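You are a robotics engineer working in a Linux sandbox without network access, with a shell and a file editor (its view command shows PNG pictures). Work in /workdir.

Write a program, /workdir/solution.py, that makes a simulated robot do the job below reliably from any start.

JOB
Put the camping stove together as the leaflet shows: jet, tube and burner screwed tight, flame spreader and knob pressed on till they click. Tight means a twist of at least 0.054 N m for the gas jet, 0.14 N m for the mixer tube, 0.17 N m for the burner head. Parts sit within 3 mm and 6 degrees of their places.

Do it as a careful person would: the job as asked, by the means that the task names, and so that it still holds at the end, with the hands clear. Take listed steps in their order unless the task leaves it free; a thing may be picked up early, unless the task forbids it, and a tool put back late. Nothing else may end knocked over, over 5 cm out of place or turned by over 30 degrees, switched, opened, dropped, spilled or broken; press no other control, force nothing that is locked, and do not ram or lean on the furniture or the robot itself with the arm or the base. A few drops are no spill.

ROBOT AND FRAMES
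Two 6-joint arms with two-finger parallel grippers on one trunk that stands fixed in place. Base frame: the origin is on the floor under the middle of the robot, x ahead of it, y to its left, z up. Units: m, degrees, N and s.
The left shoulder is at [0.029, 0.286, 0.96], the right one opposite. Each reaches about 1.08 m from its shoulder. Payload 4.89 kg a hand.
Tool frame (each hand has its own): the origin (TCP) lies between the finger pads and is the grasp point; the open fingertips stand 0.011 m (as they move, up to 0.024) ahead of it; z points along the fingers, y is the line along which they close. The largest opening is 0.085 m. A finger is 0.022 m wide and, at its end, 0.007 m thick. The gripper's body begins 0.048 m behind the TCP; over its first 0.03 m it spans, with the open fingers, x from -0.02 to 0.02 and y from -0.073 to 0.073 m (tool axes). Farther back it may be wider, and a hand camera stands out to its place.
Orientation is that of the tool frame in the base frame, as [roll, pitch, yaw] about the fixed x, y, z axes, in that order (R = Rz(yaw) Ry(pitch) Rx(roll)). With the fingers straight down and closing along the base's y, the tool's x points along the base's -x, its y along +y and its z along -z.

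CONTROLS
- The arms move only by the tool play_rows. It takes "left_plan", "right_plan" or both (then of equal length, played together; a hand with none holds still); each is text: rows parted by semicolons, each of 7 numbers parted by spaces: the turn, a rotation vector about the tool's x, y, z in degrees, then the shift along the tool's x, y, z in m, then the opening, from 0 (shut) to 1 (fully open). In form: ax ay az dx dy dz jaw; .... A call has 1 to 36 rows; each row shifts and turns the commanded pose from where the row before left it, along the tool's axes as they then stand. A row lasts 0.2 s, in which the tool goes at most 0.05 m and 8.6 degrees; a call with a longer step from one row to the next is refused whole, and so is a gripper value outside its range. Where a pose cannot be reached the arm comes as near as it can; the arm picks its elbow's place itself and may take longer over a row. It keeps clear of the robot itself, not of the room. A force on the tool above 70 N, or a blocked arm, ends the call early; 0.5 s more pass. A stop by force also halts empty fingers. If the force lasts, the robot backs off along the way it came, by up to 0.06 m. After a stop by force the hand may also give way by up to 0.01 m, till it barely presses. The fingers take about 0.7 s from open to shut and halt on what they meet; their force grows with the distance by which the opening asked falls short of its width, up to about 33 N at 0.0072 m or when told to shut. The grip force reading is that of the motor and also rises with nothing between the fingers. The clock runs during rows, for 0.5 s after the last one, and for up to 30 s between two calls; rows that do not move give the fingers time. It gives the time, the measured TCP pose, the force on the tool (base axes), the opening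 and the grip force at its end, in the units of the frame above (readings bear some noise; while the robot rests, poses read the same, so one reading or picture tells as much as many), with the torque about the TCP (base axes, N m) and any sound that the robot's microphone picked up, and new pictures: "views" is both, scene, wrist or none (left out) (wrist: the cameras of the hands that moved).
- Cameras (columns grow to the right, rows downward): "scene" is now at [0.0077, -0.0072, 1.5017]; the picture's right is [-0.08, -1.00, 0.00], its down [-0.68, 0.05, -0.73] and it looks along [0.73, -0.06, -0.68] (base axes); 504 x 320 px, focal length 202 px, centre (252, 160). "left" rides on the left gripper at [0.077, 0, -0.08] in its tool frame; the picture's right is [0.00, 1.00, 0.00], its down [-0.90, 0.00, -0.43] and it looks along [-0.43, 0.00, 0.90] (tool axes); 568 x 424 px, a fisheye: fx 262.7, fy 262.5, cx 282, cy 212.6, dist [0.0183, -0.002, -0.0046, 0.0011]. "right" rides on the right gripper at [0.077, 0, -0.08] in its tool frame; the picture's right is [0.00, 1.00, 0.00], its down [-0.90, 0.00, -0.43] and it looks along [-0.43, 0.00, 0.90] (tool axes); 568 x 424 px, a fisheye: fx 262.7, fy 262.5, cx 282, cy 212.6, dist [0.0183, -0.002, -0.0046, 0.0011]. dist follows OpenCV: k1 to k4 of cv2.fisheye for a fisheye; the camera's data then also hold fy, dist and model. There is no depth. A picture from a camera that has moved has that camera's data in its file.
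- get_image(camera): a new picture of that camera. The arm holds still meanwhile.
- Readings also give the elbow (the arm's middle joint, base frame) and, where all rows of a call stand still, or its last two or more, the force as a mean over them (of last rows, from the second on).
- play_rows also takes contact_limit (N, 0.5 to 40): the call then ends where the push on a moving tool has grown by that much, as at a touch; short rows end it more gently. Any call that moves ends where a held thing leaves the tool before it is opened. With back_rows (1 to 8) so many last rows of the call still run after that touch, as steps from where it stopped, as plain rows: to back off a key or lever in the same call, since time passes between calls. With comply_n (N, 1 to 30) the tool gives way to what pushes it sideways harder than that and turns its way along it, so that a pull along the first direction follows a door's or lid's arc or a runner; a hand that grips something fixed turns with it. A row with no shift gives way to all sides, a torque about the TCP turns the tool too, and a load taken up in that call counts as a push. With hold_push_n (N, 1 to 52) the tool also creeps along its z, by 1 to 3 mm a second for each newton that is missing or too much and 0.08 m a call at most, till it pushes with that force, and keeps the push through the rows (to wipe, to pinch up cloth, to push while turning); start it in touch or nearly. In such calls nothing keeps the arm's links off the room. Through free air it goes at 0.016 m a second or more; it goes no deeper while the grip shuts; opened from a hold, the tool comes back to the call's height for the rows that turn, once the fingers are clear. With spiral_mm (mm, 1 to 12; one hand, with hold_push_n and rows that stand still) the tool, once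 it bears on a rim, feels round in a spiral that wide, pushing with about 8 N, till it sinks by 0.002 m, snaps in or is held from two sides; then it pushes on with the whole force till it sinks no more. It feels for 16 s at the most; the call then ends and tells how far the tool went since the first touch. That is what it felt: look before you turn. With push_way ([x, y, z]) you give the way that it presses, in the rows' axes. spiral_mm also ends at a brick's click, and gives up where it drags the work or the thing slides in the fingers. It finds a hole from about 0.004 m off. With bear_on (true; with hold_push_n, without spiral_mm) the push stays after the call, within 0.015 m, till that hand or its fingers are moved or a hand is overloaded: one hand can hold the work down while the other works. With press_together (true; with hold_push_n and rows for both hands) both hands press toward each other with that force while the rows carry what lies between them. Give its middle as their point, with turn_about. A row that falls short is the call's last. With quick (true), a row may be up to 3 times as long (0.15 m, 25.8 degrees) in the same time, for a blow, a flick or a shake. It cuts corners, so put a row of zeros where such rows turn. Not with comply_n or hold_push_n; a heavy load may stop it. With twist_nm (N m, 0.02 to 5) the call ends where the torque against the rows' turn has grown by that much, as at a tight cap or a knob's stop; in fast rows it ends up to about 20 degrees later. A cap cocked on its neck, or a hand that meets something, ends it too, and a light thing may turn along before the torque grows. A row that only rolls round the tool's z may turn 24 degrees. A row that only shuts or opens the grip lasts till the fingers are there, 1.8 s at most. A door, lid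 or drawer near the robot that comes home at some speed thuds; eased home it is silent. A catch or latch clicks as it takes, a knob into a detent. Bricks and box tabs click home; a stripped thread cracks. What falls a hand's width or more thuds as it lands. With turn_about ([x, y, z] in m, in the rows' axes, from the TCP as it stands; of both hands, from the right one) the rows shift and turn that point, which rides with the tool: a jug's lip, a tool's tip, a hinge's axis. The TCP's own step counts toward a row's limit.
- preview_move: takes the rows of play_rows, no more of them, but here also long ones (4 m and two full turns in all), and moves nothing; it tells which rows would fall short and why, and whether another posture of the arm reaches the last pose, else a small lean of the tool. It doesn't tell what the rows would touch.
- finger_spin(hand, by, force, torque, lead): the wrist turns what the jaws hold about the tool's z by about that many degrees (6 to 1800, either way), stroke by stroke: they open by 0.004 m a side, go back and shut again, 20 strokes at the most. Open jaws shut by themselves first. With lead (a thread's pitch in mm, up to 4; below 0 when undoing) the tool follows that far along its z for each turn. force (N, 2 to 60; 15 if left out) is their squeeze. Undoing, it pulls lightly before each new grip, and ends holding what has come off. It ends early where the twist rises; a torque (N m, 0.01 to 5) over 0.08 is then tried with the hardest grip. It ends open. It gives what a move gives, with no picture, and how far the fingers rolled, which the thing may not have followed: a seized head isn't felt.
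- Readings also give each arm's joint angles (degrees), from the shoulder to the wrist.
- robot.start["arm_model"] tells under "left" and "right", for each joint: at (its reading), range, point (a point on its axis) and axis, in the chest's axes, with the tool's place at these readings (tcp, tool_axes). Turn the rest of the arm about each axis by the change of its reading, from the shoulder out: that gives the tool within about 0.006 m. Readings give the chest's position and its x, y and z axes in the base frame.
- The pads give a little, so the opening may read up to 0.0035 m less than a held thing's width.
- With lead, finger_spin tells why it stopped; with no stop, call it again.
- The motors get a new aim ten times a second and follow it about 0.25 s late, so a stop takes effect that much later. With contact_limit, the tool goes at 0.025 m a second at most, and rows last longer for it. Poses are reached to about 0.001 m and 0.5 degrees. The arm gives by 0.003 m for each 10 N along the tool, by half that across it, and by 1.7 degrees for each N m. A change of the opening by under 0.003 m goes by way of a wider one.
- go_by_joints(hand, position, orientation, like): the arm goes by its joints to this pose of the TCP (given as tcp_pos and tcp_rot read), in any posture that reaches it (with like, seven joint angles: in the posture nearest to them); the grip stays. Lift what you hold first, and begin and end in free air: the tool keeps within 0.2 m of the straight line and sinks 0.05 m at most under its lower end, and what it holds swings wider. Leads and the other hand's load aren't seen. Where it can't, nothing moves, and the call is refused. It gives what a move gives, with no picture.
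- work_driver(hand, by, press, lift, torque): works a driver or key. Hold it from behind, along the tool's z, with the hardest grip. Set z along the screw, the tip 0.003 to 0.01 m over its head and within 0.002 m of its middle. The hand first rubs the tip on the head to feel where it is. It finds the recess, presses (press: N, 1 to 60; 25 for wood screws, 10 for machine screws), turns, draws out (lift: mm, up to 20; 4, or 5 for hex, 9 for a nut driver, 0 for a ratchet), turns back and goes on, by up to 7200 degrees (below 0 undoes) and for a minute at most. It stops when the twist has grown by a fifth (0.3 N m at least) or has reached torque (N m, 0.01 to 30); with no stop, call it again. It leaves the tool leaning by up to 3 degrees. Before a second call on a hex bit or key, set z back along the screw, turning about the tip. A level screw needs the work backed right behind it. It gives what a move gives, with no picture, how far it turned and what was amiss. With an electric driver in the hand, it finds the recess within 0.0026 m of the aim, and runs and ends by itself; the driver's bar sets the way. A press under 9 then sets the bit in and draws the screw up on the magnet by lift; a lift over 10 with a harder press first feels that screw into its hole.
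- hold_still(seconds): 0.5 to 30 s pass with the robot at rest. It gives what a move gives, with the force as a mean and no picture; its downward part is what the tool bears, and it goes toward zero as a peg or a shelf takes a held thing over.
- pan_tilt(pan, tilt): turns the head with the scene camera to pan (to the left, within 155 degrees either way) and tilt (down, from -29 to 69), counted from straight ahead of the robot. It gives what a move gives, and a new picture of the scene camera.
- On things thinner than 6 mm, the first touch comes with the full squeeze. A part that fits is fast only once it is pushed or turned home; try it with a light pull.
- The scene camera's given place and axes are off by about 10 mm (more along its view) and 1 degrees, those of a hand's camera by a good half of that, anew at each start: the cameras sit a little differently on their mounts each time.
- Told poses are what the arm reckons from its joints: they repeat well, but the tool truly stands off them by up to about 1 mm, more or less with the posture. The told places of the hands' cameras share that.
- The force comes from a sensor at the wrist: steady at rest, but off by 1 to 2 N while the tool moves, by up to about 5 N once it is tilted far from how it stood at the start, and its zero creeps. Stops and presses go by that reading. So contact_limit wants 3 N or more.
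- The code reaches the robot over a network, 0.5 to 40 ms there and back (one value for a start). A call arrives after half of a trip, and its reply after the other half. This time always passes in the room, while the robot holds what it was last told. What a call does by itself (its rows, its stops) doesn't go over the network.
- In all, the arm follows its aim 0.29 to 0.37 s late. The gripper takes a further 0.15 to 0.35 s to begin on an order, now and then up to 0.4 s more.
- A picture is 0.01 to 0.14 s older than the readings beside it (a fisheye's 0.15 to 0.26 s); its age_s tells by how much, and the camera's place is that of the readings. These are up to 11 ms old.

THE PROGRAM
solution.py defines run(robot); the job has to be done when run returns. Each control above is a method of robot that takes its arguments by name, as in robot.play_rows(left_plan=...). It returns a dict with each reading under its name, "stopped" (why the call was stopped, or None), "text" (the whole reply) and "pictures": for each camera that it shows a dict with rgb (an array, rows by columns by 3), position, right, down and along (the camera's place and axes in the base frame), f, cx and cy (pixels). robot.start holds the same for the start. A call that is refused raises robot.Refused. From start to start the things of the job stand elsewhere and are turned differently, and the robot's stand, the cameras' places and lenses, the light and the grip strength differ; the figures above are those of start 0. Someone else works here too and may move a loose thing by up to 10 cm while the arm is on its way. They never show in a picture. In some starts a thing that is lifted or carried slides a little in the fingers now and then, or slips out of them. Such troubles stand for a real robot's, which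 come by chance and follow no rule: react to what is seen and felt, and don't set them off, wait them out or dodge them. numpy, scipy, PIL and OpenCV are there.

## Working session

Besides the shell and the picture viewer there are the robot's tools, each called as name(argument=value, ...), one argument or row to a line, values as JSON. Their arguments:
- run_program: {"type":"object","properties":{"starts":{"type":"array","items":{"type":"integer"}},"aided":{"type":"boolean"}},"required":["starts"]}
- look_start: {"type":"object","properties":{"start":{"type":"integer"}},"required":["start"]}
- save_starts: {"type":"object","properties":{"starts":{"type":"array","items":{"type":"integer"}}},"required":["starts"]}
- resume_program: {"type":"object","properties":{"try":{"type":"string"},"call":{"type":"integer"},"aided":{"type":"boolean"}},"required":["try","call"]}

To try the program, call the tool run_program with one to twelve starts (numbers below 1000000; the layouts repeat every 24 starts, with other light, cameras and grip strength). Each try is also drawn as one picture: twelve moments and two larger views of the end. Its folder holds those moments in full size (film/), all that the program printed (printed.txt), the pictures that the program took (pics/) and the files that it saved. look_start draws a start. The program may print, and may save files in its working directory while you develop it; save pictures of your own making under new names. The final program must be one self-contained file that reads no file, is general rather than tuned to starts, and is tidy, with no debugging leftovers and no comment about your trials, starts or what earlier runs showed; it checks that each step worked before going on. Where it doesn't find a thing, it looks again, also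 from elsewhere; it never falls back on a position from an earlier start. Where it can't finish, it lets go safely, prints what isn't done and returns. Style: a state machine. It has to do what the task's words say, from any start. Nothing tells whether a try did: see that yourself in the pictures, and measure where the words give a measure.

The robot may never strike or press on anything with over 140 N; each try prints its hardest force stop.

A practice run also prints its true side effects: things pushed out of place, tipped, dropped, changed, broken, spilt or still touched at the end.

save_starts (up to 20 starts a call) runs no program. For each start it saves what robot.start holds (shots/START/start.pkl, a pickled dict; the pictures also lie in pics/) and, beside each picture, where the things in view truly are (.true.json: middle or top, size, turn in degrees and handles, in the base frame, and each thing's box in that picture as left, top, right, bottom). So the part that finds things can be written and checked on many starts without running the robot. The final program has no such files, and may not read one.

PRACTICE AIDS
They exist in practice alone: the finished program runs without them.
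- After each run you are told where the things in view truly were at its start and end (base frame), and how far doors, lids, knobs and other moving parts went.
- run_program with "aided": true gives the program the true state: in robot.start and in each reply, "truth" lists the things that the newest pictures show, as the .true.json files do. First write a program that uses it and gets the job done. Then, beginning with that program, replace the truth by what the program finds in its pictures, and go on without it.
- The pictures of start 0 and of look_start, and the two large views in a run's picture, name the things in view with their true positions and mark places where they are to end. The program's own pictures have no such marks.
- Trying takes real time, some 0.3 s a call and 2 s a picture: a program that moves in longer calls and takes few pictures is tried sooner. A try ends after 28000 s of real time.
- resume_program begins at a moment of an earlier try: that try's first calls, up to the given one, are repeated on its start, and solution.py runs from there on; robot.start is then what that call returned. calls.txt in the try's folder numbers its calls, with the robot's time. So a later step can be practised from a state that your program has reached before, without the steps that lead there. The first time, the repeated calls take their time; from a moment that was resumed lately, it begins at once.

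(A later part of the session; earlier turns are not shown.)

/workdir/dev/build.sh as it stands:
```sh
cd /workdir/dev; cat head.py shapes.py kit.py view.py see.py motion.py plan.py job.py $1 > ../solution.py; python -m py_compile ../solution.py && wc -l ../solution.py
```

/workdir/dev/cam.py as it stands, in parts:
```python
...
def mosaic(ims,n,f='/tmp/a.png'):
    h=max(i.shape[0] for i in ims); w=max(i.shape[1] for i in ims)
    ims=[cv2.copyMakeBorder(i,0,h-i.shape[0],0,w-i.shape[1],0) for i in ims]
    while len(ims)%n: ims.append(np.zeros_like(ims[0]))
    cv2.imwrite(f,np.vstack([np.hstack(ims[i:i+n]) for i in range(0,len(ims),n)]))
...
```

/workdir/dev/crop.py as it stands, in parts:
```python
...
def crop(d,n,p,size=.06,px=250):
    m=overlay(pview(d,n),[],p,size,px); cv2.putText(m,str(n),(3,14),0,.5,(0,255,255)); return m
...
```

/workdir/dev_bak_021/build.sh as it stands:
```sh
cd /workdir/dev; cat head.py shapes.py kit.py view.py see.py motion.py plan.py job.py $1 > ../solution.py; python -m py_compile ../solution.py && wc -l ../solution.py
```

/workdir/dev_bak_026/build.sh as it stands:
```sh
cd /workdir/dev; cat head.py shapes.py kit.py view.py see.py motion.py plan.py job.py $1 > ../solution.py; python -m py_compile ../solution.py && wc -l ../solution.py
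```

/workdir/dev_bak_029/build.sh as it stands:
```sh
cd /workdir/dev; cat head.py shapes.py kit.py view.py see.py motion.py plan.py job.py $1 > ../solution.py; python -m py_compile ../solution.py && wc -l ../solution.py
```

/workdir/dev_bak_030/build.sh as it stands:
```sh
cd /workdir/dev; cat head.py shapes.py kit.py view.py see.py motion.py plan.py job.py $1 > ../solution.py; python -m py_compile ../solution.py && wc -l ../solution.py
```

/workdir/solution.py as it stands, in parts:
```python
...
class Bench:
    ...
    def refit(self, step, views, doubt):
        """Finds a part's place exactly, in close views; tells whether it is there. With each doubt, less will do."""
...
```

```bash
cd /workdir; grep -E "^@|refit|TROUBLE|plan |LOWER|SLID|seated|CHECK|END" runs/036_start1445/log.txt | cut -c1-170 | tail -50
```

```text
@choose #38 gas jet right
  plan rough None
@inspect #39 gas jet left
  refit True [842.36  15.13 759.67] tilt 158 score 1.16 sh 0.38 ([0.842, 0.015, 0.76], 158)
  plan None
TROUBLE inspect no way to take the gas jet 
@recover #46 gas jet left
@survey #50 gas jet left
  seated False [[0.842, 0.015, 0.76], 158, [0.748, 0.772]]
@choose #87 gas jet right
  plan rough right c8.9 tilt 18/20 roll -83/-1 open 17/25 held [12.85  0.   33.06] to 0
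@inspect #87 gas jet right
  refit True [841.6   14.91 760.16] tilt 157 score 1.04 sh 0.40 ([0.842, 0.015, 0.76], 158)
  plan right c10.9 tilt 16/20 roll -81/-0 open 17/25 held [ 5.15 -0.   14.42] to ('down', array([835.  , 120.16, 770.  ]), 180)
@pick #94 gas jet right
@set_down #103 gas jet right
  LOWER gas jet offset 0 miss [-0.1   0.21 -0.37] push [-0.1  0.2  1.4] aimed 0.0
@choose #112 gas jet right
  plan rough None
@inspect #113 gas jet left
  refit True [835.82 120.65 760.09] tilt 178 score 0.97 sh 0.32 ([0.835, 0.12, 0.76], 180)
  plan left c5.6 tilt 29/40 roll 111/-57 open 25/25 held [-5.62 -0.   15.25] to ('down', array([779.34, 107.72, 764.64]), 110)
@pick #120 gas jet left
@set_down #126 gas jet left
  LOWER gas jet offset 0 miss [ 0.2  -0.32 -1.88] push [ 0.  -0.1  1.5] aimed 0.0
@choose #135 gas jet left
  plan rough left c12.9 tilt 58/52 roll 88/66 open 25/17 held [ 2.87  0.   29.42] to 0
@inspect #135 gas jet left
  refit True [778.94 102.44 757.08] tilt 90 score 0.98 sh 0.29 ([0.779, 0.102, 0.757], 90)
  plan left c7.4 tilt 62/28 roll 100/1 open 25/25 held [-3.72 -0.   32.42] to 0
@pick #142 gas jet left
TROUBLE pick left arm: out of reach 
@recover #143 gas jet left
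@survey #147 gas jet left
  seated False [[0.779, 0.102, 0.757], 90, [0.748, 0.766]]
@choose #184 gas jet right
  plan rough right c8.6 tilt 54/36 roll -20/-128 open 25/19 held [ 2.39 -0.   30.59] to 0
@inspect #184 gas jet right
  refit True [778.29 102.55 757.23] tilt 90 score 1.04 sh 0.30 ([0.779, 0.102, 0.757], 90)
  plan right c7.1 tilt 54/36 roll -27/113 open 25/25 held [-0.61 -0.   34.09] to 0
@pick #191 gas jet right
@insert #200 gas jet right
  LOWER gas jet offset [ 4.92 -0.87  0.  ] miss [ 4.25 -1.38  3.91] push [ 0.  -0.1  0.4] aimed 0.0
  LOWER gas jet offset [-4.92  0.87  0.03] miss [-4.49  0.95  3.82] push [-0.6 -0.8  1.3] aimed 0.0
  LOWER gas jet offset [0. 0. 0.] miss [-0.17 -0.08  0.34] push [ 0.3 -0.1  1.1] aimed 2.1
@check #219 gas jet right
  seated True [[0.88, 0.0, 0.795], 0, [0.785, 0.804]]
CHECK OK
@finish #226 gas jet right
END 227 calls 986 s real 503 cpu
```

```bash
cd /workdir; grep -A3 "^@pick #142" runs/036_start1445/log.txt | cut -c1-420; grep -B2 "^@pick #142" runs/036_start1445/log.txt | cut -c1-200; grep -A3 "^@recover #143" runs/036_start1445/log.txt | cut -c1-200; grep -l "out of reach" runs/0[23]*/log.txt
```

```text
@pick #142 gas jet left
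  #143 L 844.4 n15  p=0.7714,0.0875,0.8122 r=-171.0,-56.6,45.6 F=-0.5,0.3,-0.2 Tz=-0.11 w=0.0244  left hand out of reach, approached as far as the arm can: row 10 (row 10: the arm would meet the robot's body; short by 0.002 m and 5.0 degrees)
TROUBLE pick left arm: out of reach 
@recover #143 gas jet left
  refit True [778.94 102.44 757.08] tilt 90 score 0.98 sh 0.29 ([0.779, 0.102, 0.757], 90)
  plan left c7.4 tilt 62/28 roll 100/1 open 25/25 held [-3.72 -0.   32.42] to 0
@pick #142 gas jet left
@recover #143 gas jet left
  #144 L 845.7 n3  p=0.7714,0.0874,0.812 r=-170.7,-56.8,45.3 F=-0.4,0.7,0.0 Tz=-0.13 w=0.0244  
  #145 L 846.6 n1  p=0.7711,0.0874,0.8132 r=-170.7,-56.8,45.3 F=-0.3,0.4,-1.0 Tz=-0.08 w=0.0244  
  #146 L 847.9 n1  p=0.7711,0.0874,0.8133 r=-170.7,-56.8,45.3 F=-0.3,0.3,-0.9 Tz=-0.08 w=0.0324  
runs/021_start46/log.txt
runs/027_start4/log.txt
runs/028_start13/log.txt
runs/028_start17/log.txt
runs/028_start5/log.txt
runs/036_start1445/log.txt
```

```bash
cd /workdir; sh dev/build.sh; awk 'length>120' solution.py; md5sum solution.py; cp solution.py dev/final_b.py
```

```text
2120 ../solution.py
75fffb67f7e2014a21b309c9aab074e0  solution.py
```

run_program(
  starts=[1685,1927,2168,2409,2650,2891],
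  aided=false,
)

```text
start 1685: the program ran to its end; ended at 1704 s after 914 calls; force stops 0; side effects: none; picture: runs/037_start1685/film.png
truly, at the start (base frame, m): pot support middle [0.932, -0.111, 0.805], turned 180.0 degrees; pot support middle [0.932, -0.163, 0.805], turned 180.0 degrees; pot support middle [0.932, -0.215, 0.805], turned 180.0 degrees; priming dish middle [0.733, 0.032, 0.752], turned 170.0 degrees; wick ring middle [0.94, 0.256, 0.753], turned 9.0 degrees; air collar middle [0.991, 0.058, 0.758], turned -117.0 degrees; wind guard middle [0.735, 0.2, 0.756], turned -110.0 degrees; gas jet middle [0.747, -0.076, 0.76], turned 97.0 degrees; mixer tube middle [0.831, 0.19, 0.774], turned 143.0 degrees; burner head middle [0.779, -0.133, 0.766], turned -95.0 degrees; flame spreader middle [0.722, -0.242, 0.754], turned 97.0 degrees; valve knob middle [0.988, -0.272, 0.749], turned 151.0 degrees; stove base middle [0.874, 0.0, 0.77], turned -90.0 degrees
truly, at the end (base frame, m): pot support middle [0.86, 0.039, 0.816], turned 120.0 degrees; pot support middle [0.929, -0.002, 0.816], turned 0.0 degrees; pot support middle [0.859, -0.04, 0.816], turned -120.0 degrees; priming dish middle [0.883, -0.001, 0.771], turned -175.0 degrees; wick ring middle [0.884, -0.001, 0.774], turned -95.0 degrees; air collar middle [0.884, -0.001, 0.791], turned -127.0 degrees; wind guard middle [0.883, -0.001, 0.822], turned 143.0 degrees; mixer tube middle [0.883, -0.001, 0.804], turned 135.0 degrees; burner head middle [0.883, -0.001, 0.83], turned -133.0 degrees; flame spreader middle [0.883, -0.001, 0.847], turned 28.0 degrees; valve knob middle [0.805, 0.0, 0.783], turned 94.0 degrees; door middle [0.25, -0.672, 0.999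], turned to 0.0 degrees (shut 0.0, open 100.0)
truly, parts that move: door turns from 0 (shut) to 100 (open) degrees: 0 at the start, 0 to 0 on the way, 0 at the end
inspect: the priming dish is no longer where it was
The stove is put together.

start 1927: the program ran to its end; ended at 1314 s after 658 calls; force stops 0; side effects: none; picture: runs/037_start1927/film.png
truly, at the start (base frame, m): pot support middle [0.882, -0.161, 0.805], turned 180.0 degrees; pot support middle [0.882, -0.213, 0.805], turned 180.0 degrees; pot support middle [0.882, -0.265, 0.805], turned 180.0 degrees; priming dish middle [0.821, 0.287, 0.744], turned -158.0 degrees; wick ring middle [0.93, 0.068, 0.756], turned -135.0 degrees; air collar middle [0.672, 0.096, 0.747], turned -101.0 degrees; wind guard middle [0.892, 0.173, 0.76], turned -52.0 degrees; gas jet middle [0.799, 0.244, 0.746], turned 50.0 degrees; mixer tube middle [0.862, 0.089, 0.774], turned 135.0 degrees; burner head middle [0.755, 0.089, 0.766], turned -41.0 degrees; flame spreader middle [0.7, -0.041, 0.762], turned 55.0 degrees; valve knob middle [0.854, -0.357, 0.749], turned -8.0 degrees; stove base middle [0.824, -0.05, 0.77], turned -90.0 degrees; stove kit board middle [0.825, -0.05, 0.754], turned -90.0 degrees
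truly, at the end (base frame, m): pot support middle [0.807, -0.091, 0.816], turned -120.0 degrees; pot support middle [0.805, -0.011, 0.816], turned 120.0 degrees; pot support middle [0.875, -0.05, 0.816], turned 0.0 degrees; priming dish middle [0.829, -0.05, 0.771], turned -176.0 degrees; wick ring middle [0.829, -0.05, 0.774], turned -134.0 degrees; air collar middle [0.829, -0.05, 0.791], turned -113.0 degrees; wind guard middle [0.829, -0.05, 0.822], turned -70.0 degrees; mixer tube middle [0.829, -0.05, 0.804], turned 128.0 degrees; burner head middle [0.829, -0.05, 0.83], turned -76.0 degrees; flame spreader middle [0.829, -0.05, 0.847], turned 60.0 degrees; valve knob middle [0.751, -0.05, 0.783], turned 12.0 degrees; door middle [0.2, -0.722, 0.999], turned to 0.0 degrees (shut 0.0, open 100.0)
truly, parts that move: door turns from 0 (shut) to 100 (open) degrees: 0 at the start, 0 to 0 on the way, 0 at the end
inspect: the wick ring is no longer where it was
The stove is put together.

start 2168: the program ran to its end; ended at 1426 s after 721 calls; force stops 0; side effects: none; picture: runs/037_start2168/film.png
truly, at the start (base frame, m): pot support middle [0.932, -0.211, 0.805], turned 180.0 degrees; pot support middle [0.932, -0.263, 0.805], turned 180.0 degrees; pot support middle [0.932, -0.315, 0.805], turned 180.0 degrees; priming dish middle [0.817, 0.233, 0.744], turned -107.0 degrees; wick ring middle [0.717, -0.081, 0.745], turned 123.0 degrees; air collar middle [0.962, 0.199, 0.747], turned 165.0 degrees; wind guard middle [0.809, 0.027, 0.76], turned -3.0 degrees; gas jet middle [0.863, 0.053, 0.76], turned -115.0 degrees; mixer tube middle [0.703, 0.089, 0.763], turned 175.0 degrees; burner head middle [0.914, -0.406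, 0.755], turned 18.0 degrees; flame spreader middle [0.821, -0.397, 0.751], turned 111.0 degrees; valve knob middle [0.863, -0.261, 0.76], turned 58.0 degrees
truly, at the end (base frame, m): pot support middle [0.929, -0.095, 0.816], turned 1.0 degrees; pot support middle [0.861, -0.057, 0.816], turned 121.0 degrees; pot support middle [0.861, -0.138, 0.816], turned -119.0 degrees; priming dish middle [0.883, -0.098, 0.771], turned -134.0 degrees; wick ring middle [0.883, -0.097, 0.774], turned 116.0 degrees; air collar middle [0.883, -0.098, 0.791], turned 129.0 degrees; wind guard middle [0.883, -0.098, 0.822], turned -22.0 degrees; burner head middle [0.883, -0.097, 0.83], turned -45.0 degrees; valve knob middle [0.805, -0.098, 0.783], turned 61.0 degrees; door middle [0.25, -0.772, 0.999], turned to 0.0 degrees (shut 0.0, open 100.0)
truly, parts that move: door turns from 0 (shut) to 100 (open) degrees: 0 at the start, 0 to 0 on the way, 0 at the end
The stove is put together.

start 2409: the program ran to its end; ended at 1328 s after 673 calls; force stops 0; side effects: none; picture: runs/037_start2409/film.png
truly, at the start (base frame, m): pot support middle [0.882, -0.111, 0.805], turned 180.0 degrees; pot support middle [0.882, -0.163, 0.805], turned 180.0 degrees; pot support middle [0.882, -0.215, 0.805], turned 180.0 degrees; priming dish middle [0.731, 0.26, 0.752], turned -169.0 degrees; wick ring middle [0.662, -0.183, 0.745], turned -147.0 degrees; air collar middle [0.835, 0.109, 0.758], turned 169.0 degrees; wind guard middle [0.9, 0.125, 0.76], turned -90.0 degrees; gas jet middle [0.685, 0.088, 0.746], turned -92.0 degrees; mixer tube middle [0.652, 0.191, 0.763], turned 115.0 degrees; burner head middle [0.802, -0.131, 0.766], turned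 69.0 degrees; flame spreader middle [0.787, -0.263, 0.751], turned -1.0 degrees; valve knob middle [0.655, -0.003, 0.749], turned 108.0 degrees; stove base middle [0.824, 0.0, 0.77], turned -90.0 degrees; stove kit board middle [0.825, 0.0, 0.754], turned -90.0 degrees
truly, at the end (base frame, m): pot support middle [0.811, -0.04, 0.816], turned -119.0 degrees; pot support middle [0.809, 0.041, 0.816], turned 121.0 degrees; pot support middle [0.878, 0.002, 0.816], turned 1.0 degrees; priming dish middle [0.832, 0.001, 0.771], turned 86.0 degrees; wick ring middle [0.832, 0.0, 0.774], turned -134.0 degrees; air collar middle [0.832, 0.001, 0.791], turned -175.0 degrees; wind guard middle [0.832, 0.001, 0.822], turned -102.0 degrees; mixer tube middle [0.832, 0.001, 0.804], turned 110.0 degrees; burner head middle [0.832, 0.001, 0.83], turned 54.0 degrees; flame spreader middle [0.832, 0.001, 0.847], turned -67.0 degrees; valve knob middle [0.754, -0.001, 0.783], turned 101.0 degrees; door middle [0.2, -0.672, 0.999], turned to 0.0 degrees (shut 0.0, open 100.0)
truly, parts that move: door turns from 0 (shut) to 100 (open) degrees: 0 at the start, 0 to 0 on the way, 0 at the end
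inspect: the wind guard is no longer where it was
The stove is put together.

start 2650: the program ran to its end; ended at 1370 s after 694 calls; force stops 0; side effects: none; picture: runs/037_start2650/film.png
truly, at the start (base frame, m): pot support middle [0.832, -0.211, 0.805], turned 180.0 degrees; pot support middle [0.832, -0.263, 0.805], turned 180.0 degrees; pot support middle [0.832, -0.315, 0.805], turned 180.0 degrees; priming dish middle [0.617, -0.137, 0.744], turned 2.0 degrees; wick ring middle [0.773, 0.201, 0.745], turned -87.0 degrees; wind guard middle [0.693, 0.199, 0.749], turned -37.0 degrees; gas jet middle [0.632, -0.001, 0.746], turned 88.0 degrees; mixer tube middle [0.901, -0.238, 0.774], turned 42.0 degrees; burner head middle [0.763, -0.233, 0.766], turned 56.0 degrees; flame spreader middle [0.668, -0.333, 0.762], turned -45.0 degrees; valve knob middle [0.743, -0.334, 0.76], turned -54.0 degrees; stove base middle [0.774, -0.1, 0.77], turned -90.0 degrees
truly, at the end (base frame, m): pot support middle [0.757, -0.141, 0.816], turned -121.0 degrees; pot support middle [0.825, -0.102, 0.816], turned -1.0 degrees; pot support middle [0.757, -0.06, 0.816], turned 119.0 degrees; priming dish middle [0.779, -0.1, 0.771], turned -5.0 degrees; wick ring middle [0.779, -0.1, 0.774], turned -113.0 degrees; air collar middle [0.779, -0.1, 0.791], turned -12.0 degrees; wind guard middle [0.779, -0.1, 0.822], turned -65.0 degrees; mixer tube middle [0.779, -0.1, 0.804], turned 45.0 degrees; burner head middle [0.779, -0.1, 0.83], turned 35.0 degrees; flame spreader middle [0.779, -0.1, 0.847], turned -32.0 degrees; valve knob middle [0.701, -0.099, 0.783], turned -31.0 degrees
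inspect: the gas jet is no longer where it was
The stove is put together.

start 2891: the program ran to its end; ended at 1263 s after 642 calls; force stops 0; side effects: none; picture: runs/037_start2891/film.png
truly, at the start (base frame, m): pot support middle [0.882, -0.211, 0.805], turned 180.0 degrees; pot support middle [0.882, -0.263, 0.805], turned 180.0 degrees; pot support middle [0.882, -0.315, 0.805], turned 180.0 degrees; priming dish middle [0.721, 0.027, 0.755], turned 136.0 degrees; wick ring middle [0.675, -0.123, 0.745], turned 138.0 degrees; air collar middle [0.834, 0.067, 0.758], turned 0.0 degrees; wind guard middle [0.9, 0.025, 0.76], turned -90.0 degrees; gas jet middle [0.748, 0.181, 0.749], turned 30.0 degrees; mixer tube middle [0.846, 0.183, 0.763], turned -51.0 degrees; burner head middle [0.804, -0.214, 0.766], turned 26.0 degrees; flame spreader middle [0.811, -0.393, 0.751], turned 154.0 degrees; valve knob middle [0.721, -0.344, 0.76], turned 107.0 degrees; stove base middle [0.824, -0.1, 0.77], turned -90.0 degrees; stove kit board middle [0.825, -0.1, 0.754], turned -90.0 degrees
truly, at the end (base frame, m): pot support middle [0.808, -0.142, 0.816], turned -121.0 degrees; pot support middle [0.877, -0.103, 0.816], turned -1.0 degrees; pot support middle [0.808, -0.062, 0.816], turned 119.0 degrees; priming dish middle [0.831, -0.102, 0.771], turned 124.0 degrees; wick ring middle [0.83, -0.102, 0.774], turned 142.0 degrees; air collar middle [0.831, -0.101, 0.791], turned -43.0 degrees; wind guard middle [0.831, -0.101, 0.822], turned -107.0 degrees; mixer tube middle [0.831, -0.102, 0.804], turned -78.0 degrees; burner head middle [0.831, -0.102, 0.83], turned 4.0 degrees; flame spreader middle [0.831, -0.102, 0.847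], turned 167.0 degrees; valve knob middle [0.753, -0.1, 0.783], turned 128.0 degrees
The stove is put together.
```

```bash
cd /workdir; md5sum solution.py dev/final_b.py; ls runs/037_start2168 runs/037_start2168/film; cat runs/037_start2168/printed.txt | tail -30
```

```text
75fffb67f7e2014a21b309c9aab074e0  solution.py
75fffb67f7e2014a21b309c9aab074e0  dev/final_b.py
runs/037_start2168:
calls.txt
film
film.png
pics
printed.txt
solution.py

runs/037_start2168/film:
00_0s.png
01_41s.png
02_109s.png
03_163s.png
04_236s.png
05_356s.png
06_495s.png
07_681s.png
08_940s.png
09_1098s.png
10_1284s.png
11_1426s.png
The stove is put together.
```

View /workdir/runs/037_start2168/film.png

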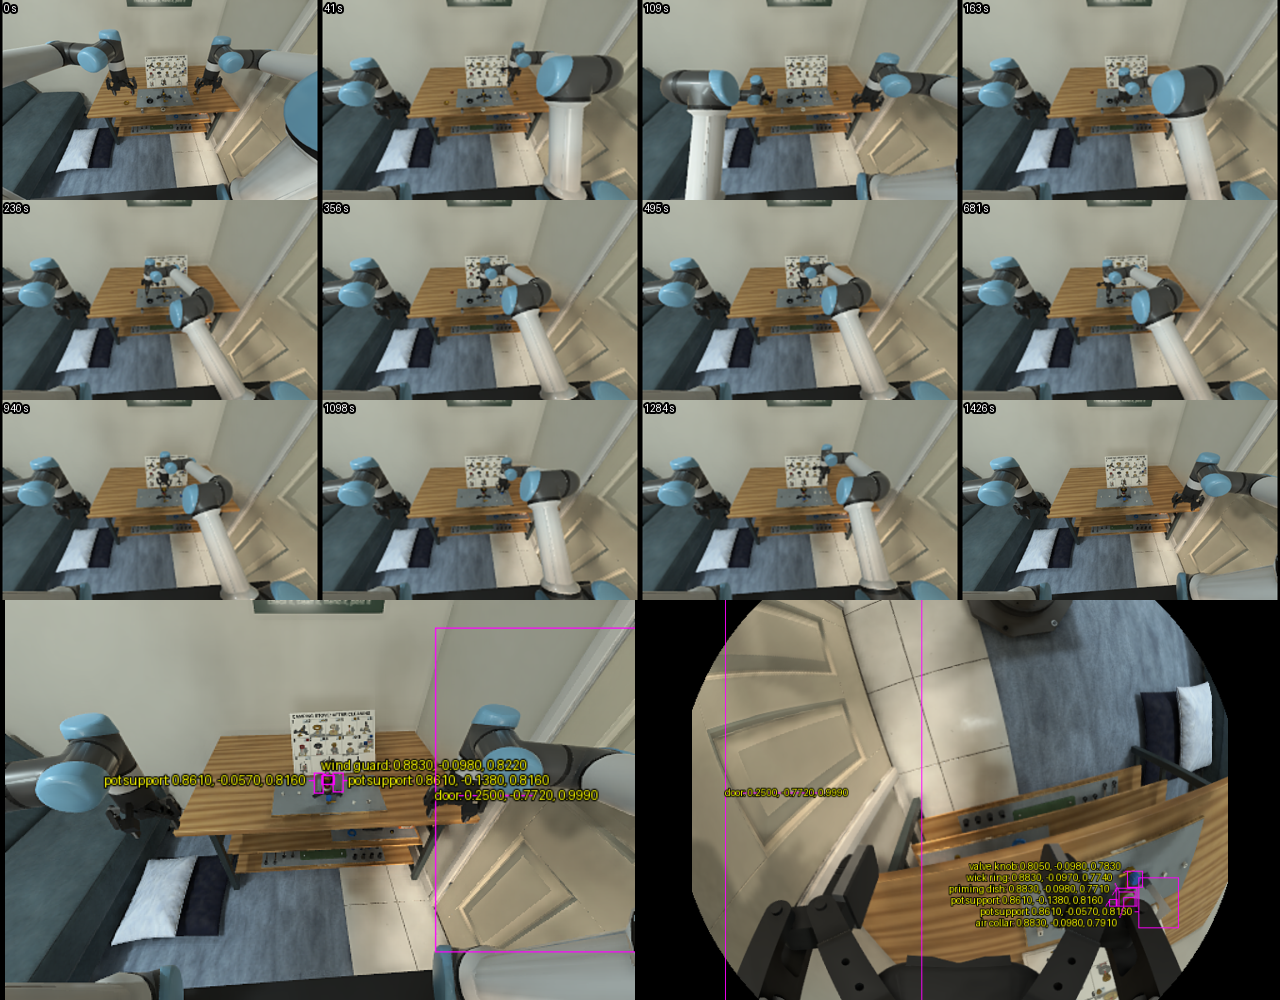

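```bash
cd /workdir; ls runs/037_start2168/pics | tail -12; tail -12 runs/037_start2168/calls.txt | cut -c1-200
```

```text
741_right.json
741_right.png
748_right.json
748_right.png
750_right.json
750_right.png
771_right.json
771_right.png
773_right.json
773_right.png
775_right.json
775_right.png
710 1404.8 s play_rows
711 1405.6 s play_rows
712 1407.1 s play_rows
713 1408.6 s play_rows
714 1412.0 s play_rows
715 1413.5 s play_rows
716 1413.5 s get_image
717 1416.0 s play_rows
718 1416.0 s get_image
719 1418.5 s play_rows
720 1418.5 s get_image
721 1425.6 s play_rows
```

```bash
cd /workdir/dev; export OMP_NUM_THREADS=1; cat crop.py | head -30; python crop.py ../runs/037_start2168 '[((771,773,775),(0.883,-0.098,0.82),0.16)]'
```

```text
from lib import *
import json
def pview(d,n):
    f=glob.glob(f'/workdir/runs/{d}/pics/{n:03d}_[lr]*.png')[0]; c=json.load(open(f[:-4]+'.json')); c['rgb']=cv2.imread(f)[:,:,::-1]
    R=np.array([c['right'],c['down'],c['along']]).T@CAMERA_AXES.T
    return View(c,np.array(c['position'])-R@CAMERA_PLACE,.085,Mount())
def crop(d,n,p,size=.06,px=250):
    m=overlay(pview(d,n),[],p,size,px); cv2.putText(m,str(n),(3,14),0,.5,(0,255,255)); return m
if __name__=='__main__':
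    d=sys.argv[1]; mosaic([crop(d,n,p,s) for ns,p,s in eval(sys.argv[2]) for n in ns],5)
```

```bash
cd /workdir/dev; export OMP_NUM_THREADS=1; python - <<'E'
from crop import *
ims=[crop('037_start2168',n,(0.883,-0.098,0.82),0.13,400) for n in (771,773,775)]
mosaic(ims,3)
E
ls -la /tmp/a.png
```

```text
-rw-r--r-- 1 agent agent 506005 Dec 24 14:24 /tmp/a.png
```

View /tmp/a.png

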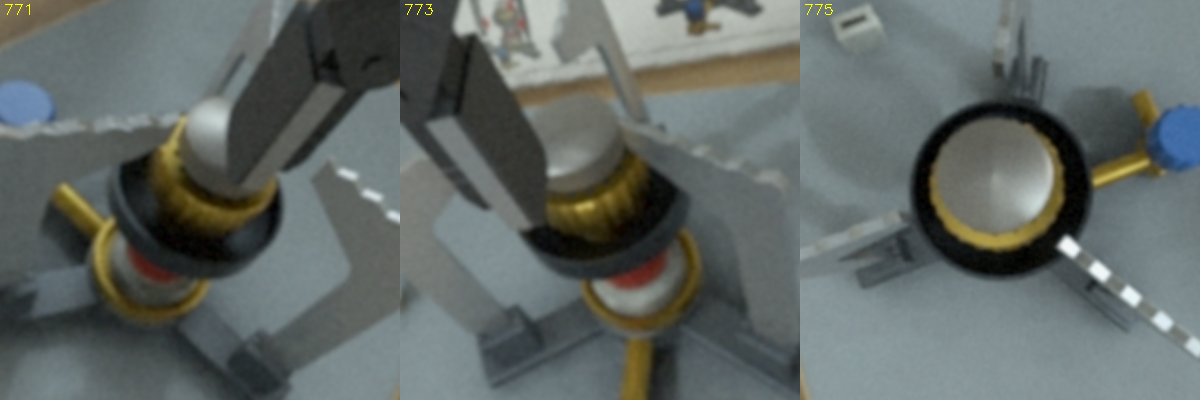

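run_program(
  starts=[3133,3374,3618,3860,4101,4342],
)

```text
start 3133: the program ran to its end; ended at 1272 s after 638 calls; force stops 0; side effects: none; picture: runs/038_start3133/film.png
truly, at the start (base frame, m): pot support middle [0.932, -0.211, 0.805], turned 180.0 degrees; pot support middle [0.932, -0.263, 0.805], turned 180.0 degrees; pot support middle [0.932, -0.315, 0.805], turned 180.0 degrees; priming dish middle [0.8, 0.105, 0.755], turned -90.0 degrees; wick ring middle [0.748, -0.112, 0.756], turned -142.0 degrees; air collar middle [0.998, 0.116, 0.758], turned -54.0 degrees; wind guard middle [0.925, 0.18, 0.749], turned -64.0 degrees; gas jet middle [0.801, 0.11, 0.757], turned 2.0 degrees; mixer tube middle [0.946, 0.04, 0.774], turned -103.0 degrees; burner head middle [0.714, -0.011, 0.755], turned -147.0 degrees; flame spreader middle [0.995, -0.051, 0.762], turned 155.0 degrees; valve knob middle [0.868, -0.345, 0.76], turned 158.0 degrees
truly, at the end (base frame, m): pot support middle [0.859, -0.142, 0.816], turned -121.0 degrees; pot support middle [0.858, -0.062, 0.816], turned 120.0 degrees; pot support middle [0.927, -0.102, 0.816], turned -1.0 degrees; priming dish middle [0.882, -0.102, 0.771], turned -102.0 degrees; wick ring middle [0.882, -0.102, 0.774], turned -152.0 degrees; air collar middle [0.882, -0.102, 0.791], turned -70.0 degrees; wind guard middle [0.881, -0.102, 0.822], turned -31.0 degrees; mixer tube middle [0.881, -0.102, 0.804], turned -111.0 degrees; burner head middle [0.881, -0.102, 0.83], turned 166.0 degrees; flame spreader middle [0.881, -0.102, 0.847], turned 168.0 degrees; valve knob middle [0.803, -0.101, 0.783], turned -81.0 degrees; door middle [0.25, -0.772, 0.999], turned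 to 0.0 degrees (shut 0.0, open 100.0)
truly, parts that move: door turns from 0 (shut) to 100 (open) degrees: 0 at the start, 0 to 0 on the way, 0 at the end
The stove is put together.

start 3374: the program ran to its end; ended at 1403 s after 670 calls; force stops 0; side effects: none; picture: runs/038_start3374/film.png
truly, at the start (base frame, m): pot support middle [0.832, -0.111, 0.805], turned 180.0 degrees; pot support middle [0.832, -0.163, 0.805], turned 180.0 degrees; pot support middle [0.832, -0.215, 0.805], turned 180.0 degrees; priming dish middle [0.616, 0.007, 0.744], turned 97.0 degrees; wick ring middle [0.79, 0.304, 0.745], turned -179.0 degrees; air collar middle [0.639, 0.069, 0.755], turned 121.0 degrees; wind guard middle [0.658, 0.293, 0.749], turned 146.0 degrees; gas jet middle [0.717, 0.295, 0.746], turned 22.0 degrees; mixer tube middle [0.873, 0.112, 0.774], turned 117.0 degrees; burner head middle [0.913, -0.265, 0.757], turned 159.0 degrees; flame spreader middle [0.666, -0.223, 0.762], turned -114.0 degrees; stove base middle [0.774, 0.0, 0.77], turned -90.0 degrees; stove kit board middle [0.775, 0.0, 0.754], turned -90.0 degrees
truly, at the end (base frame, m): pot support middle [0.76, -0.04, 0.816], turned -121.0 degrees; pot support middle [0.762, 0.042, 0.816], turned 119.0 degrees; pot support middle [0.829, 0.001, 0.816], turned -1.0 degrees; priming dish middle [0.782, 0.001, 0.771], turned -115.0 degrees; wick ring middle [0.782, 0.001, 0.774], turned 164.0 degrees; air collar middle [0.783, 0.001, 0.791], turned 104.0 degrees; wind guard middle [0.782, 0.001, 0.822], turned 76.0 degrees; mixer tube middle [0.782, 0.001, 0.804], turned 110.0 degrees; burner head middle [0.782, 0.001, 0.83], turned 179.0 degrees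; flame spreader middle [0.782, 0.001, 0.847], turned -102.0 degrees; valve knob middle [0.705, 0.002, 0.783], turned 107.0 degrees; door middle [0.15, -0.672, 0.999], turned to 0.0 degrees (shut 0.0, open 100.0)
truly, parts that move: door turns from 0 (shut) to 100 (open) degrees: 0 at the start, 0 to 0 on the way, 0 at the end
insert: right arm: stopped in row 22 (right hand): the held thing left the tool; the commanded pose is now the measured one
The stove is put together.

start 3618: the program ran to its end; ended at 1618 s after 852 calls; force stops 0; side effects: none; picture: runs/038_start3618/film.png
truly, at the start (base frame, m): pot support middle [0.932, -0.111, 0.805], turned 180.0 degrees; pot support middle [0.932, -0.163, 0.805], turned 180.0 degrees; pot support middle [0.932, -0.215, 0.805], turned 180.0 degrees; priming dish middle [0.978, 0.207, 0.755], turned 171.0 degrees; wick ring middle [0.761, 0.147, 0.756], turned -24.0 degrees; air collar middle [0.916, 0.301, 0.747], turned 81.0 degrees; wind guard middle [0.79, 0.249, 0.76], turned 19.0 degrees; gas jet middle [0.869, 0.248, 0.76], turned 123.0 degrees; mixer tube middle [0.703, 0.163, 0.763], turned 50.0 degrees; burner head middle [0.724, -0.175, 0.757], turned -93.0 degrees; flame spreader middle [0.842, -0.213, 0.762], turned 123.0 degrees; valve knob middle [0.965, -0.285, 0.749], turned 151.0 degrees
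truly, at the end (base frame, m): pot support middle [0.86, 0.038, 0.816], turned 118.0 degrees; pot support middle [0.926, -0.005, 0.816], turned -2.0 degrees; pot support middle [0.857, -0.043, 0.816], turned -121.0 degrees; priming dish middle [0.881, -0.004, 0.771], turned 159.0 degrees; wick ring middle [0.881, -0.004, 0.774], turned -36.0 degrees; air collar middle [0.881, -0.003, 0.791], turned 50.0 degrees; wind guard middle [0.88, -0.004, 0.822], turned -12.0 degrees; mixer tube middle [0.881, -0.004, 0.804], turned 42.0 degrees; burner head middle [0.881, -0.004, 0.83], turned 11.0 degrees; flame spreader middle [0.881, -0.004, 0.847], turned 135.0 degrees; valve knob middle [0.803, -0.001, 0.783], turned 173.0 degrees; door middle [0.25, -0.672, 0.999], turned to 0.0 degrees (shut 0.0, open 100.0)
truly, parts that move: door turns from 0 (shut) to 100 (open) degrees: 0 at the start, 0 to 0 on the way, 0 at the end
The stove is put together.

start 3860: the program ran to its end; ended at 1243 s after 631 calls; force stops 0; side effects: none; picture: runs/038_start3860/film.png
truly, at the start (base frame, m): pot support middle [0.832, -0.111, 0.805], turned 180.0 degrees; pot support middle [0.832, -0.163, 0.805], turned 180.0 degrees; pot support middle [0.832, -0.215, 0.805], turned 180.0 degrees; priming dish middle [0.638, 0.062, 0.753], turned 103.0 degrees; wick ring middle [0.827, 0.325, 0.745], turned 5.0 degrees; air collar middle [0.623, 0.183, 0.747], turned -23.0 degrees; wind guard middle [0.688, 0.221, 0.76], turned -169.0 degrees; gas jet middle [0.931, 0.256, 0.746], turned 53.0 degrees; mixer tube middle [0.892, -0.027, 0.774], turned -36.0 degrees; burner head middle [0.649, -0.17, 0.766], turned -61.0 degrees; flame spreader middle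 [0.901, -0.224, 0.762], turned -87.0 degrees; valve knob middle [0.801, -0.3, 0.749], turned 147.0 degrees; stove base middle [0.774, 0.0, 0.77], turned -90.0 degrees; stove kit board middle [0.775, 0.0, 0.754], turned -90.0 degrees
truly, at the end (base frame, m): pot support middle [0.758, -0.04, 0.816], turned -121.0 degrees; pot support middle [0.757, 0.039, 0.816], turned 119.0 degrees; pot support middle [0.827, -0.001, 0.816], turned -1.0 degrees; priming dish middle [0.781, -0.001, 0.771], turned 124.0 degrees; wick ring middle [0.781, 0.0, 0.774], turned -22.0 degrees; air collar middle [0.781, -0.001, 0.791], turned -42.0 degrees; wind guard middle [0.781, 0.0, 0.822], turned 168.0 degrees; mixer tube middle [0.781, 0.0, 0.804], turned -34.0 degrees; burner head middle [0.781, 0.0, 0.83], turned -80.0 degrees; flame spreader middle [0.781, 0.0, 0.847], turned -75.0 degrees; valve knob middle [0.703, 0.0, 0.783], turned 145.0 degrees; door middle [0.15, -0.672, 0.999], turned to 0.0 degrees (shut 0.0, open 100.0)
truly, parts that move: door turns from 0 (shut) to 100 (open) degrees: 0 at the start, 0 to 0 on the way, 0 at the end
The stove is put together.

start 4101: the program ran to its end; ended at 1430 s after 707 calls; force stops 0; side effects: none; picture: runs/038_start4101/film.png
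truly, at the start (base frame, m): pot support middle [0.832, -0.161, 0.805], turned 180.0 degrees; pot support middle [0.832, -0.213, 0.805], turned 180.0 degrees; pot support middle [0.832, -0.265, 0.805], turned 180.0 degrees; priming dish middle [0.651, 0.268, 0.744], turned 127.0 degrees; wick ring middle [0.741, 0.227, 0.745], turned -132.0 degrees; air collar middle [0.861, 0.125, 0.758], turned -78.0 degrees; wind guard middle [0.616, 0.136, 0.749], turned 11.0 degrees; gas jet middle [0.635, 0.054, 0.746], turned -108.0 degrees; mixer tube middle [0.805, 0.23, 0.763], turned -77.0 degrees; burner head middle [0.686, -0.274, 0.766], turned 63.0 degrees; flame spreader middle [0.61, -0.234, 0.751], turned -2.0 degrees; valve knob middle [0.617, -0.126, 0.749], turned 18.0 degrees; stove base middle [0.774, -0.05, 0.77], turned -90.0 degrees; stove kit board middle [0.775, -0.05, 0.754], turned -90.0 degrees
truly, at the end (base frame, m): pot support middle [0.759, -0.091, 0.816], turned -121.0 degrees; pot support middle [0.759, -0.01, 0.816], turned 119.0 degrees; pot support middle [0.827, -0.05, 0.816], turned -1.0 degrees; priming dish middle [0.782, -0.051, 0.771], turned 110.0 degrees; wick ring middle [0.782, -0.05, 0.774], turned -100.0 degrees; air collar middle [0.781, -0.05, 0.791], turned -95.0 degrees; wind guard middle [0.782, -0.05, 0.822], turned -10.0 degrees; mixer tube middle [0.782, -0.05, 0.804], turned -95.0 degrees; burner head middle [0.782, -0.05, 0.83], turned 56.0 degrees; flame spreader middle [0.782, -0.05, 0.847], turned 5.0 degrees; valve knob middle [0.704, -0.049, 0.783], turned 19.0 degrees
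The stove is put together.

start 4342: the program ran to its end; ended at 1629 s after 773 calls; force stops 0; side effects: none; picture: runs/038_start4342/film.png
truly, at the start (base frame, m): pot support middle [0.882, -0.161, 0.805], turned 180.0 degrees; pot support middle [0.882, -0.213, 0.805], turned 180.0 degrees; pot support middle [0.882, -0.265, 0.805], turned 180.0 degrees; priming dish middle [0.683, 0.178, 0.751], turned 84.0 degrees; wick ring middle [0.804, 0.129, 0.756], turned -37.0 degrees; air collar middle [0.868, 0.241, 0.747], turned -117.0 degrees; wind guard middle [0.907, 0.104, 0.76], turned -90.0 degrees; gas jet middle [0.861, 0.181, 0.76], turned -170.0 degrees; mixer tube middle [0.949, -0.084, 0.774], turned 1.0 degrees; burner head middle [0.817, -0.213, 0.766], turned -65.0 degrees; flame spreader middle [0.644, 0.05, 0.751], turned 136.0 degrees; valve knob middle [0.936, -0.298, 0.76], turned -122.0 degrees
truly, at the end (base frame, m): pot support middle [0.805, -0.088, 0.816], turned -122.0 degrees; pot support middle [0.809, -0.008, 0.816], turned 118.0 degrees; pot support middle [0.876, -0.049, 0.816], turned -2.0 degrees; priming dish middle [0.83, -0.049, 0.771], turned 88.0 degrees; wick ring middle [0.831, -0.049, 0.774], turned -65.0 degrees; air collar middle [0.83, -0.049, 0.791], turned -141.0 degrees; wind guard middle [0.83, -0.049, 0.822], turned -107.0 degrees; mixer tube middle [0.83, -0.049, 0.804], turned 1.0 degrees; burner head middle [0.83, -0.049, 0.83], turned -76.0 degrees; flame spreader middle [0.83, -0.049, 0.847], turned 50.0 degrees; valve knob middle [0.752, -0.047, 0.783], turned -89.0 degrees; door middle [0.2, -0.722, 0.999], turned to 0.0 degrees (shut 0.0, open 100.0)
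truly, parts that move: door turns from 0 (shut) to 100 (open) degrees: 0 at the start, 0 to 0 on the way, 0 at the end
inspect: the priming dish is no longer where it was
insert: right arm: stopped in row 15 (right hand): the held thing left the tool; the commanded pose is now the measured one
The stove is put together.
```

```bash
cd /workdir; for s in 3374 4342; do echo == $s; cat runs/038_start$s/printed.txt; grep -v -E "play_rows$|get_image$" runs/038_start$s/calls.txt | cut -c1-200 | head -40; done; head -5 runs/038_start3374/calls.txt
```

```text
== 3374
insert: right arm: stopped in row 22 (right hand): the held thing left the tool; the commanded pose is now the measured one
The stove is put together.
== 4342
inspect: the priming dish is no longer where it was
insert: right arm: stopped in row 15 (right hand): the held thing left the tool; the commanded pose is now the measured one
The stove is put together.
1 2.3 s play_rows
2 4.4 s play_rows
3 9.3 s play_rows
4 10.9 s play_rows
5 10.9 s get_image
```

View /workdir/runs/038_start4342/film.png

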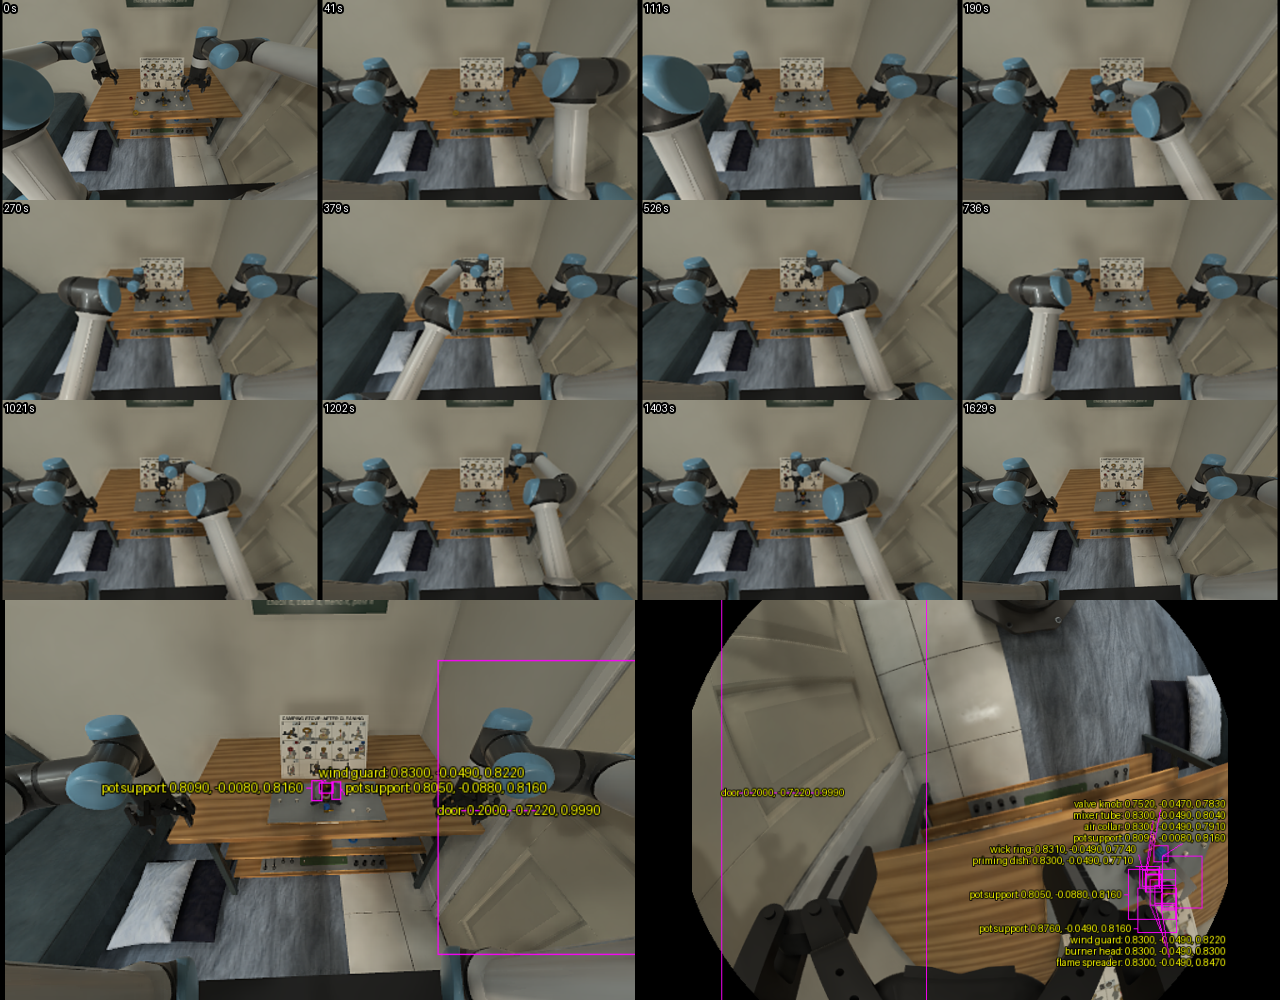

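```bash
cd /workdir; grep -n "def \|^class " solution.py | sed -n '1,400p' | awk -F'(' '{print $1}' | tr -s ' ' | tr '\n' ';' | cut -c1-6000
```

```text
15:class Trouble;19:def unit;23:def dot;27:def ramp;31:def best_of;35:def heading;40:def bearing;44:def angle_between;48:def spin;52:def turn_of;56:def axes_along;62:def disc;71:def along;77:def box;81:def lifted;85:class Solid:;88: def __init__;98: def placed;103: def within;109:class Spun;112: def __init__;115: def holds;119: def circle;125: def edges;136: def skin;140:class Slab;143: def __init__;147: def holds;150: def edges;157: def skin;165:def rod;169:def ring;173:class Shape:;179: def __init__;182: def holds;185: def hides;188: def edges;197: def skin;202:class Wire:;205: def __init__;210: def edges;214:class Thing:;217: def __init__;220: def __getitem__;225: def axis;229: def middle;232: def world;235: def local;238: def carry;242: def see;246: def moved;251: def skin;255:def pose;264:def finger_reach;270:def gripper_pieces;303:class Part;310: def __init__;320: def drop;325: def posed;329: def taken;369:class Step:;383: def place;403:def stove_shape;417:def sample;423:def warmth;427:def grain;435:class Mount;438: def __init__;443:class View:;446: def __init__;456: def unmask;464: def mask;468: def ride_on;477: def eye;480: def project;486: def tone;490: def shows;493: def trace;499: def find_edges;519:def adjust;558:def fitted;564:def slid;586:def bench_grid;591:def view_weights;597:def warmth_from_above;601:def best_match;614:def find_board;616: def pattern;625:def find_leaflet;627: def pattern;636:def calibrate;652:def likeness;677:class Window:;680: def __init__;684: def cells;688: def read;696: def draw;698: def splat;720:def patterns;734:def best_views;741:def search;767:def score;774:def clashes;782:class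 TopView:;787: def __init__;799: def cells;803: def candidates;819:def ground;825:def resting;830:def as_it_faces;839:def refine;851:def polish;863:def guesses;877:def laid_flat;883:def refine_fallen;893:def fallen_supports;932:def standing;939:def in_hand;958:class Bench:;963: def __init__;971: def things;974: def terrain;977: def mark_done;983: def find_stove;985: def pattern;996: def refit_stove;999: def fit_stove;1008: def under;1012: def refit;1031: def still_there;1037: def is_placed;1046: def is_seated;1060: def spots_on_stove;1069: def misgiving;1072: def find_supports;1090: def find_parts;1112:def within_a_row;1116:class Arm:;1122: def __init__;1132: def read;1135: def listen;1139: def pose;1143: def wrist;1151: def wrist_joints;1157: def slack;1163: def roll;1167: def posed;1174: def between;1178: def line;1188: def follow;1211: def move;1214: def settle;1223: def feel;1227: def swing;1233: def pushing;1237: def twist;1241: def grip;1245: def holds;1248: def release;1254: def look;1258: def look_round;1268:def first_sight;1296:def hand_points;1308:class Terrain:;1313: def __init__;1327: def cells;1331: def over;1336: def is_open;1340: def has_room;1345: def over_wrist;1349: def within;1353: def headroom;1359:def side_grasps;1380:def slant_grasps;1387:def edge_grasps;1398:def end_grasps;1406:def grasps;1413:def approach;1418:def hover;1422:def poses_round;1428:def strain;1446:def crowding;1448: def clear;1469:class Stop:;1476: def shifted;1482:class Move:;1492:def cheapest;1496:def plan_move;1524:def free_spots;1539:def plan_by_way_of;1550:def plan_set_down;1564:def plan_toppling;1571:def plan_clearing;1582:def plan_laying;1591:def plan_support;1608:def choose_support;1620:def plan_strokes;1643:def viewpoint;1660:def other_side;1667:def route;1697:class Job:;1700: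 def __init__;1712: def run;1727: def step;1731: def fast;1737: def begin;1742: def survey;1762: def choose;1776: def inspect;1796: def pick;1811: def set_down;1817: def insert;1825: def check;1837: def screw;1865: def press;1884: def recover;1899: def finish;1904: def forget_fastening;1909: def take_turn;1915: def take_over;1923: def go;1936: def look_at;1946: def place;1951: def is_seated;1955: def plan;1973: def take;1988: def check_grip;1992: def holding_at;1998: def height_over;2001: def lower;2014: def put;2025: def line_up;2039: def show;2050: def peck;2078: def feel_rim;2087: def rise_to;2090: def let_go;2098: def stroke;2119:def run;
```

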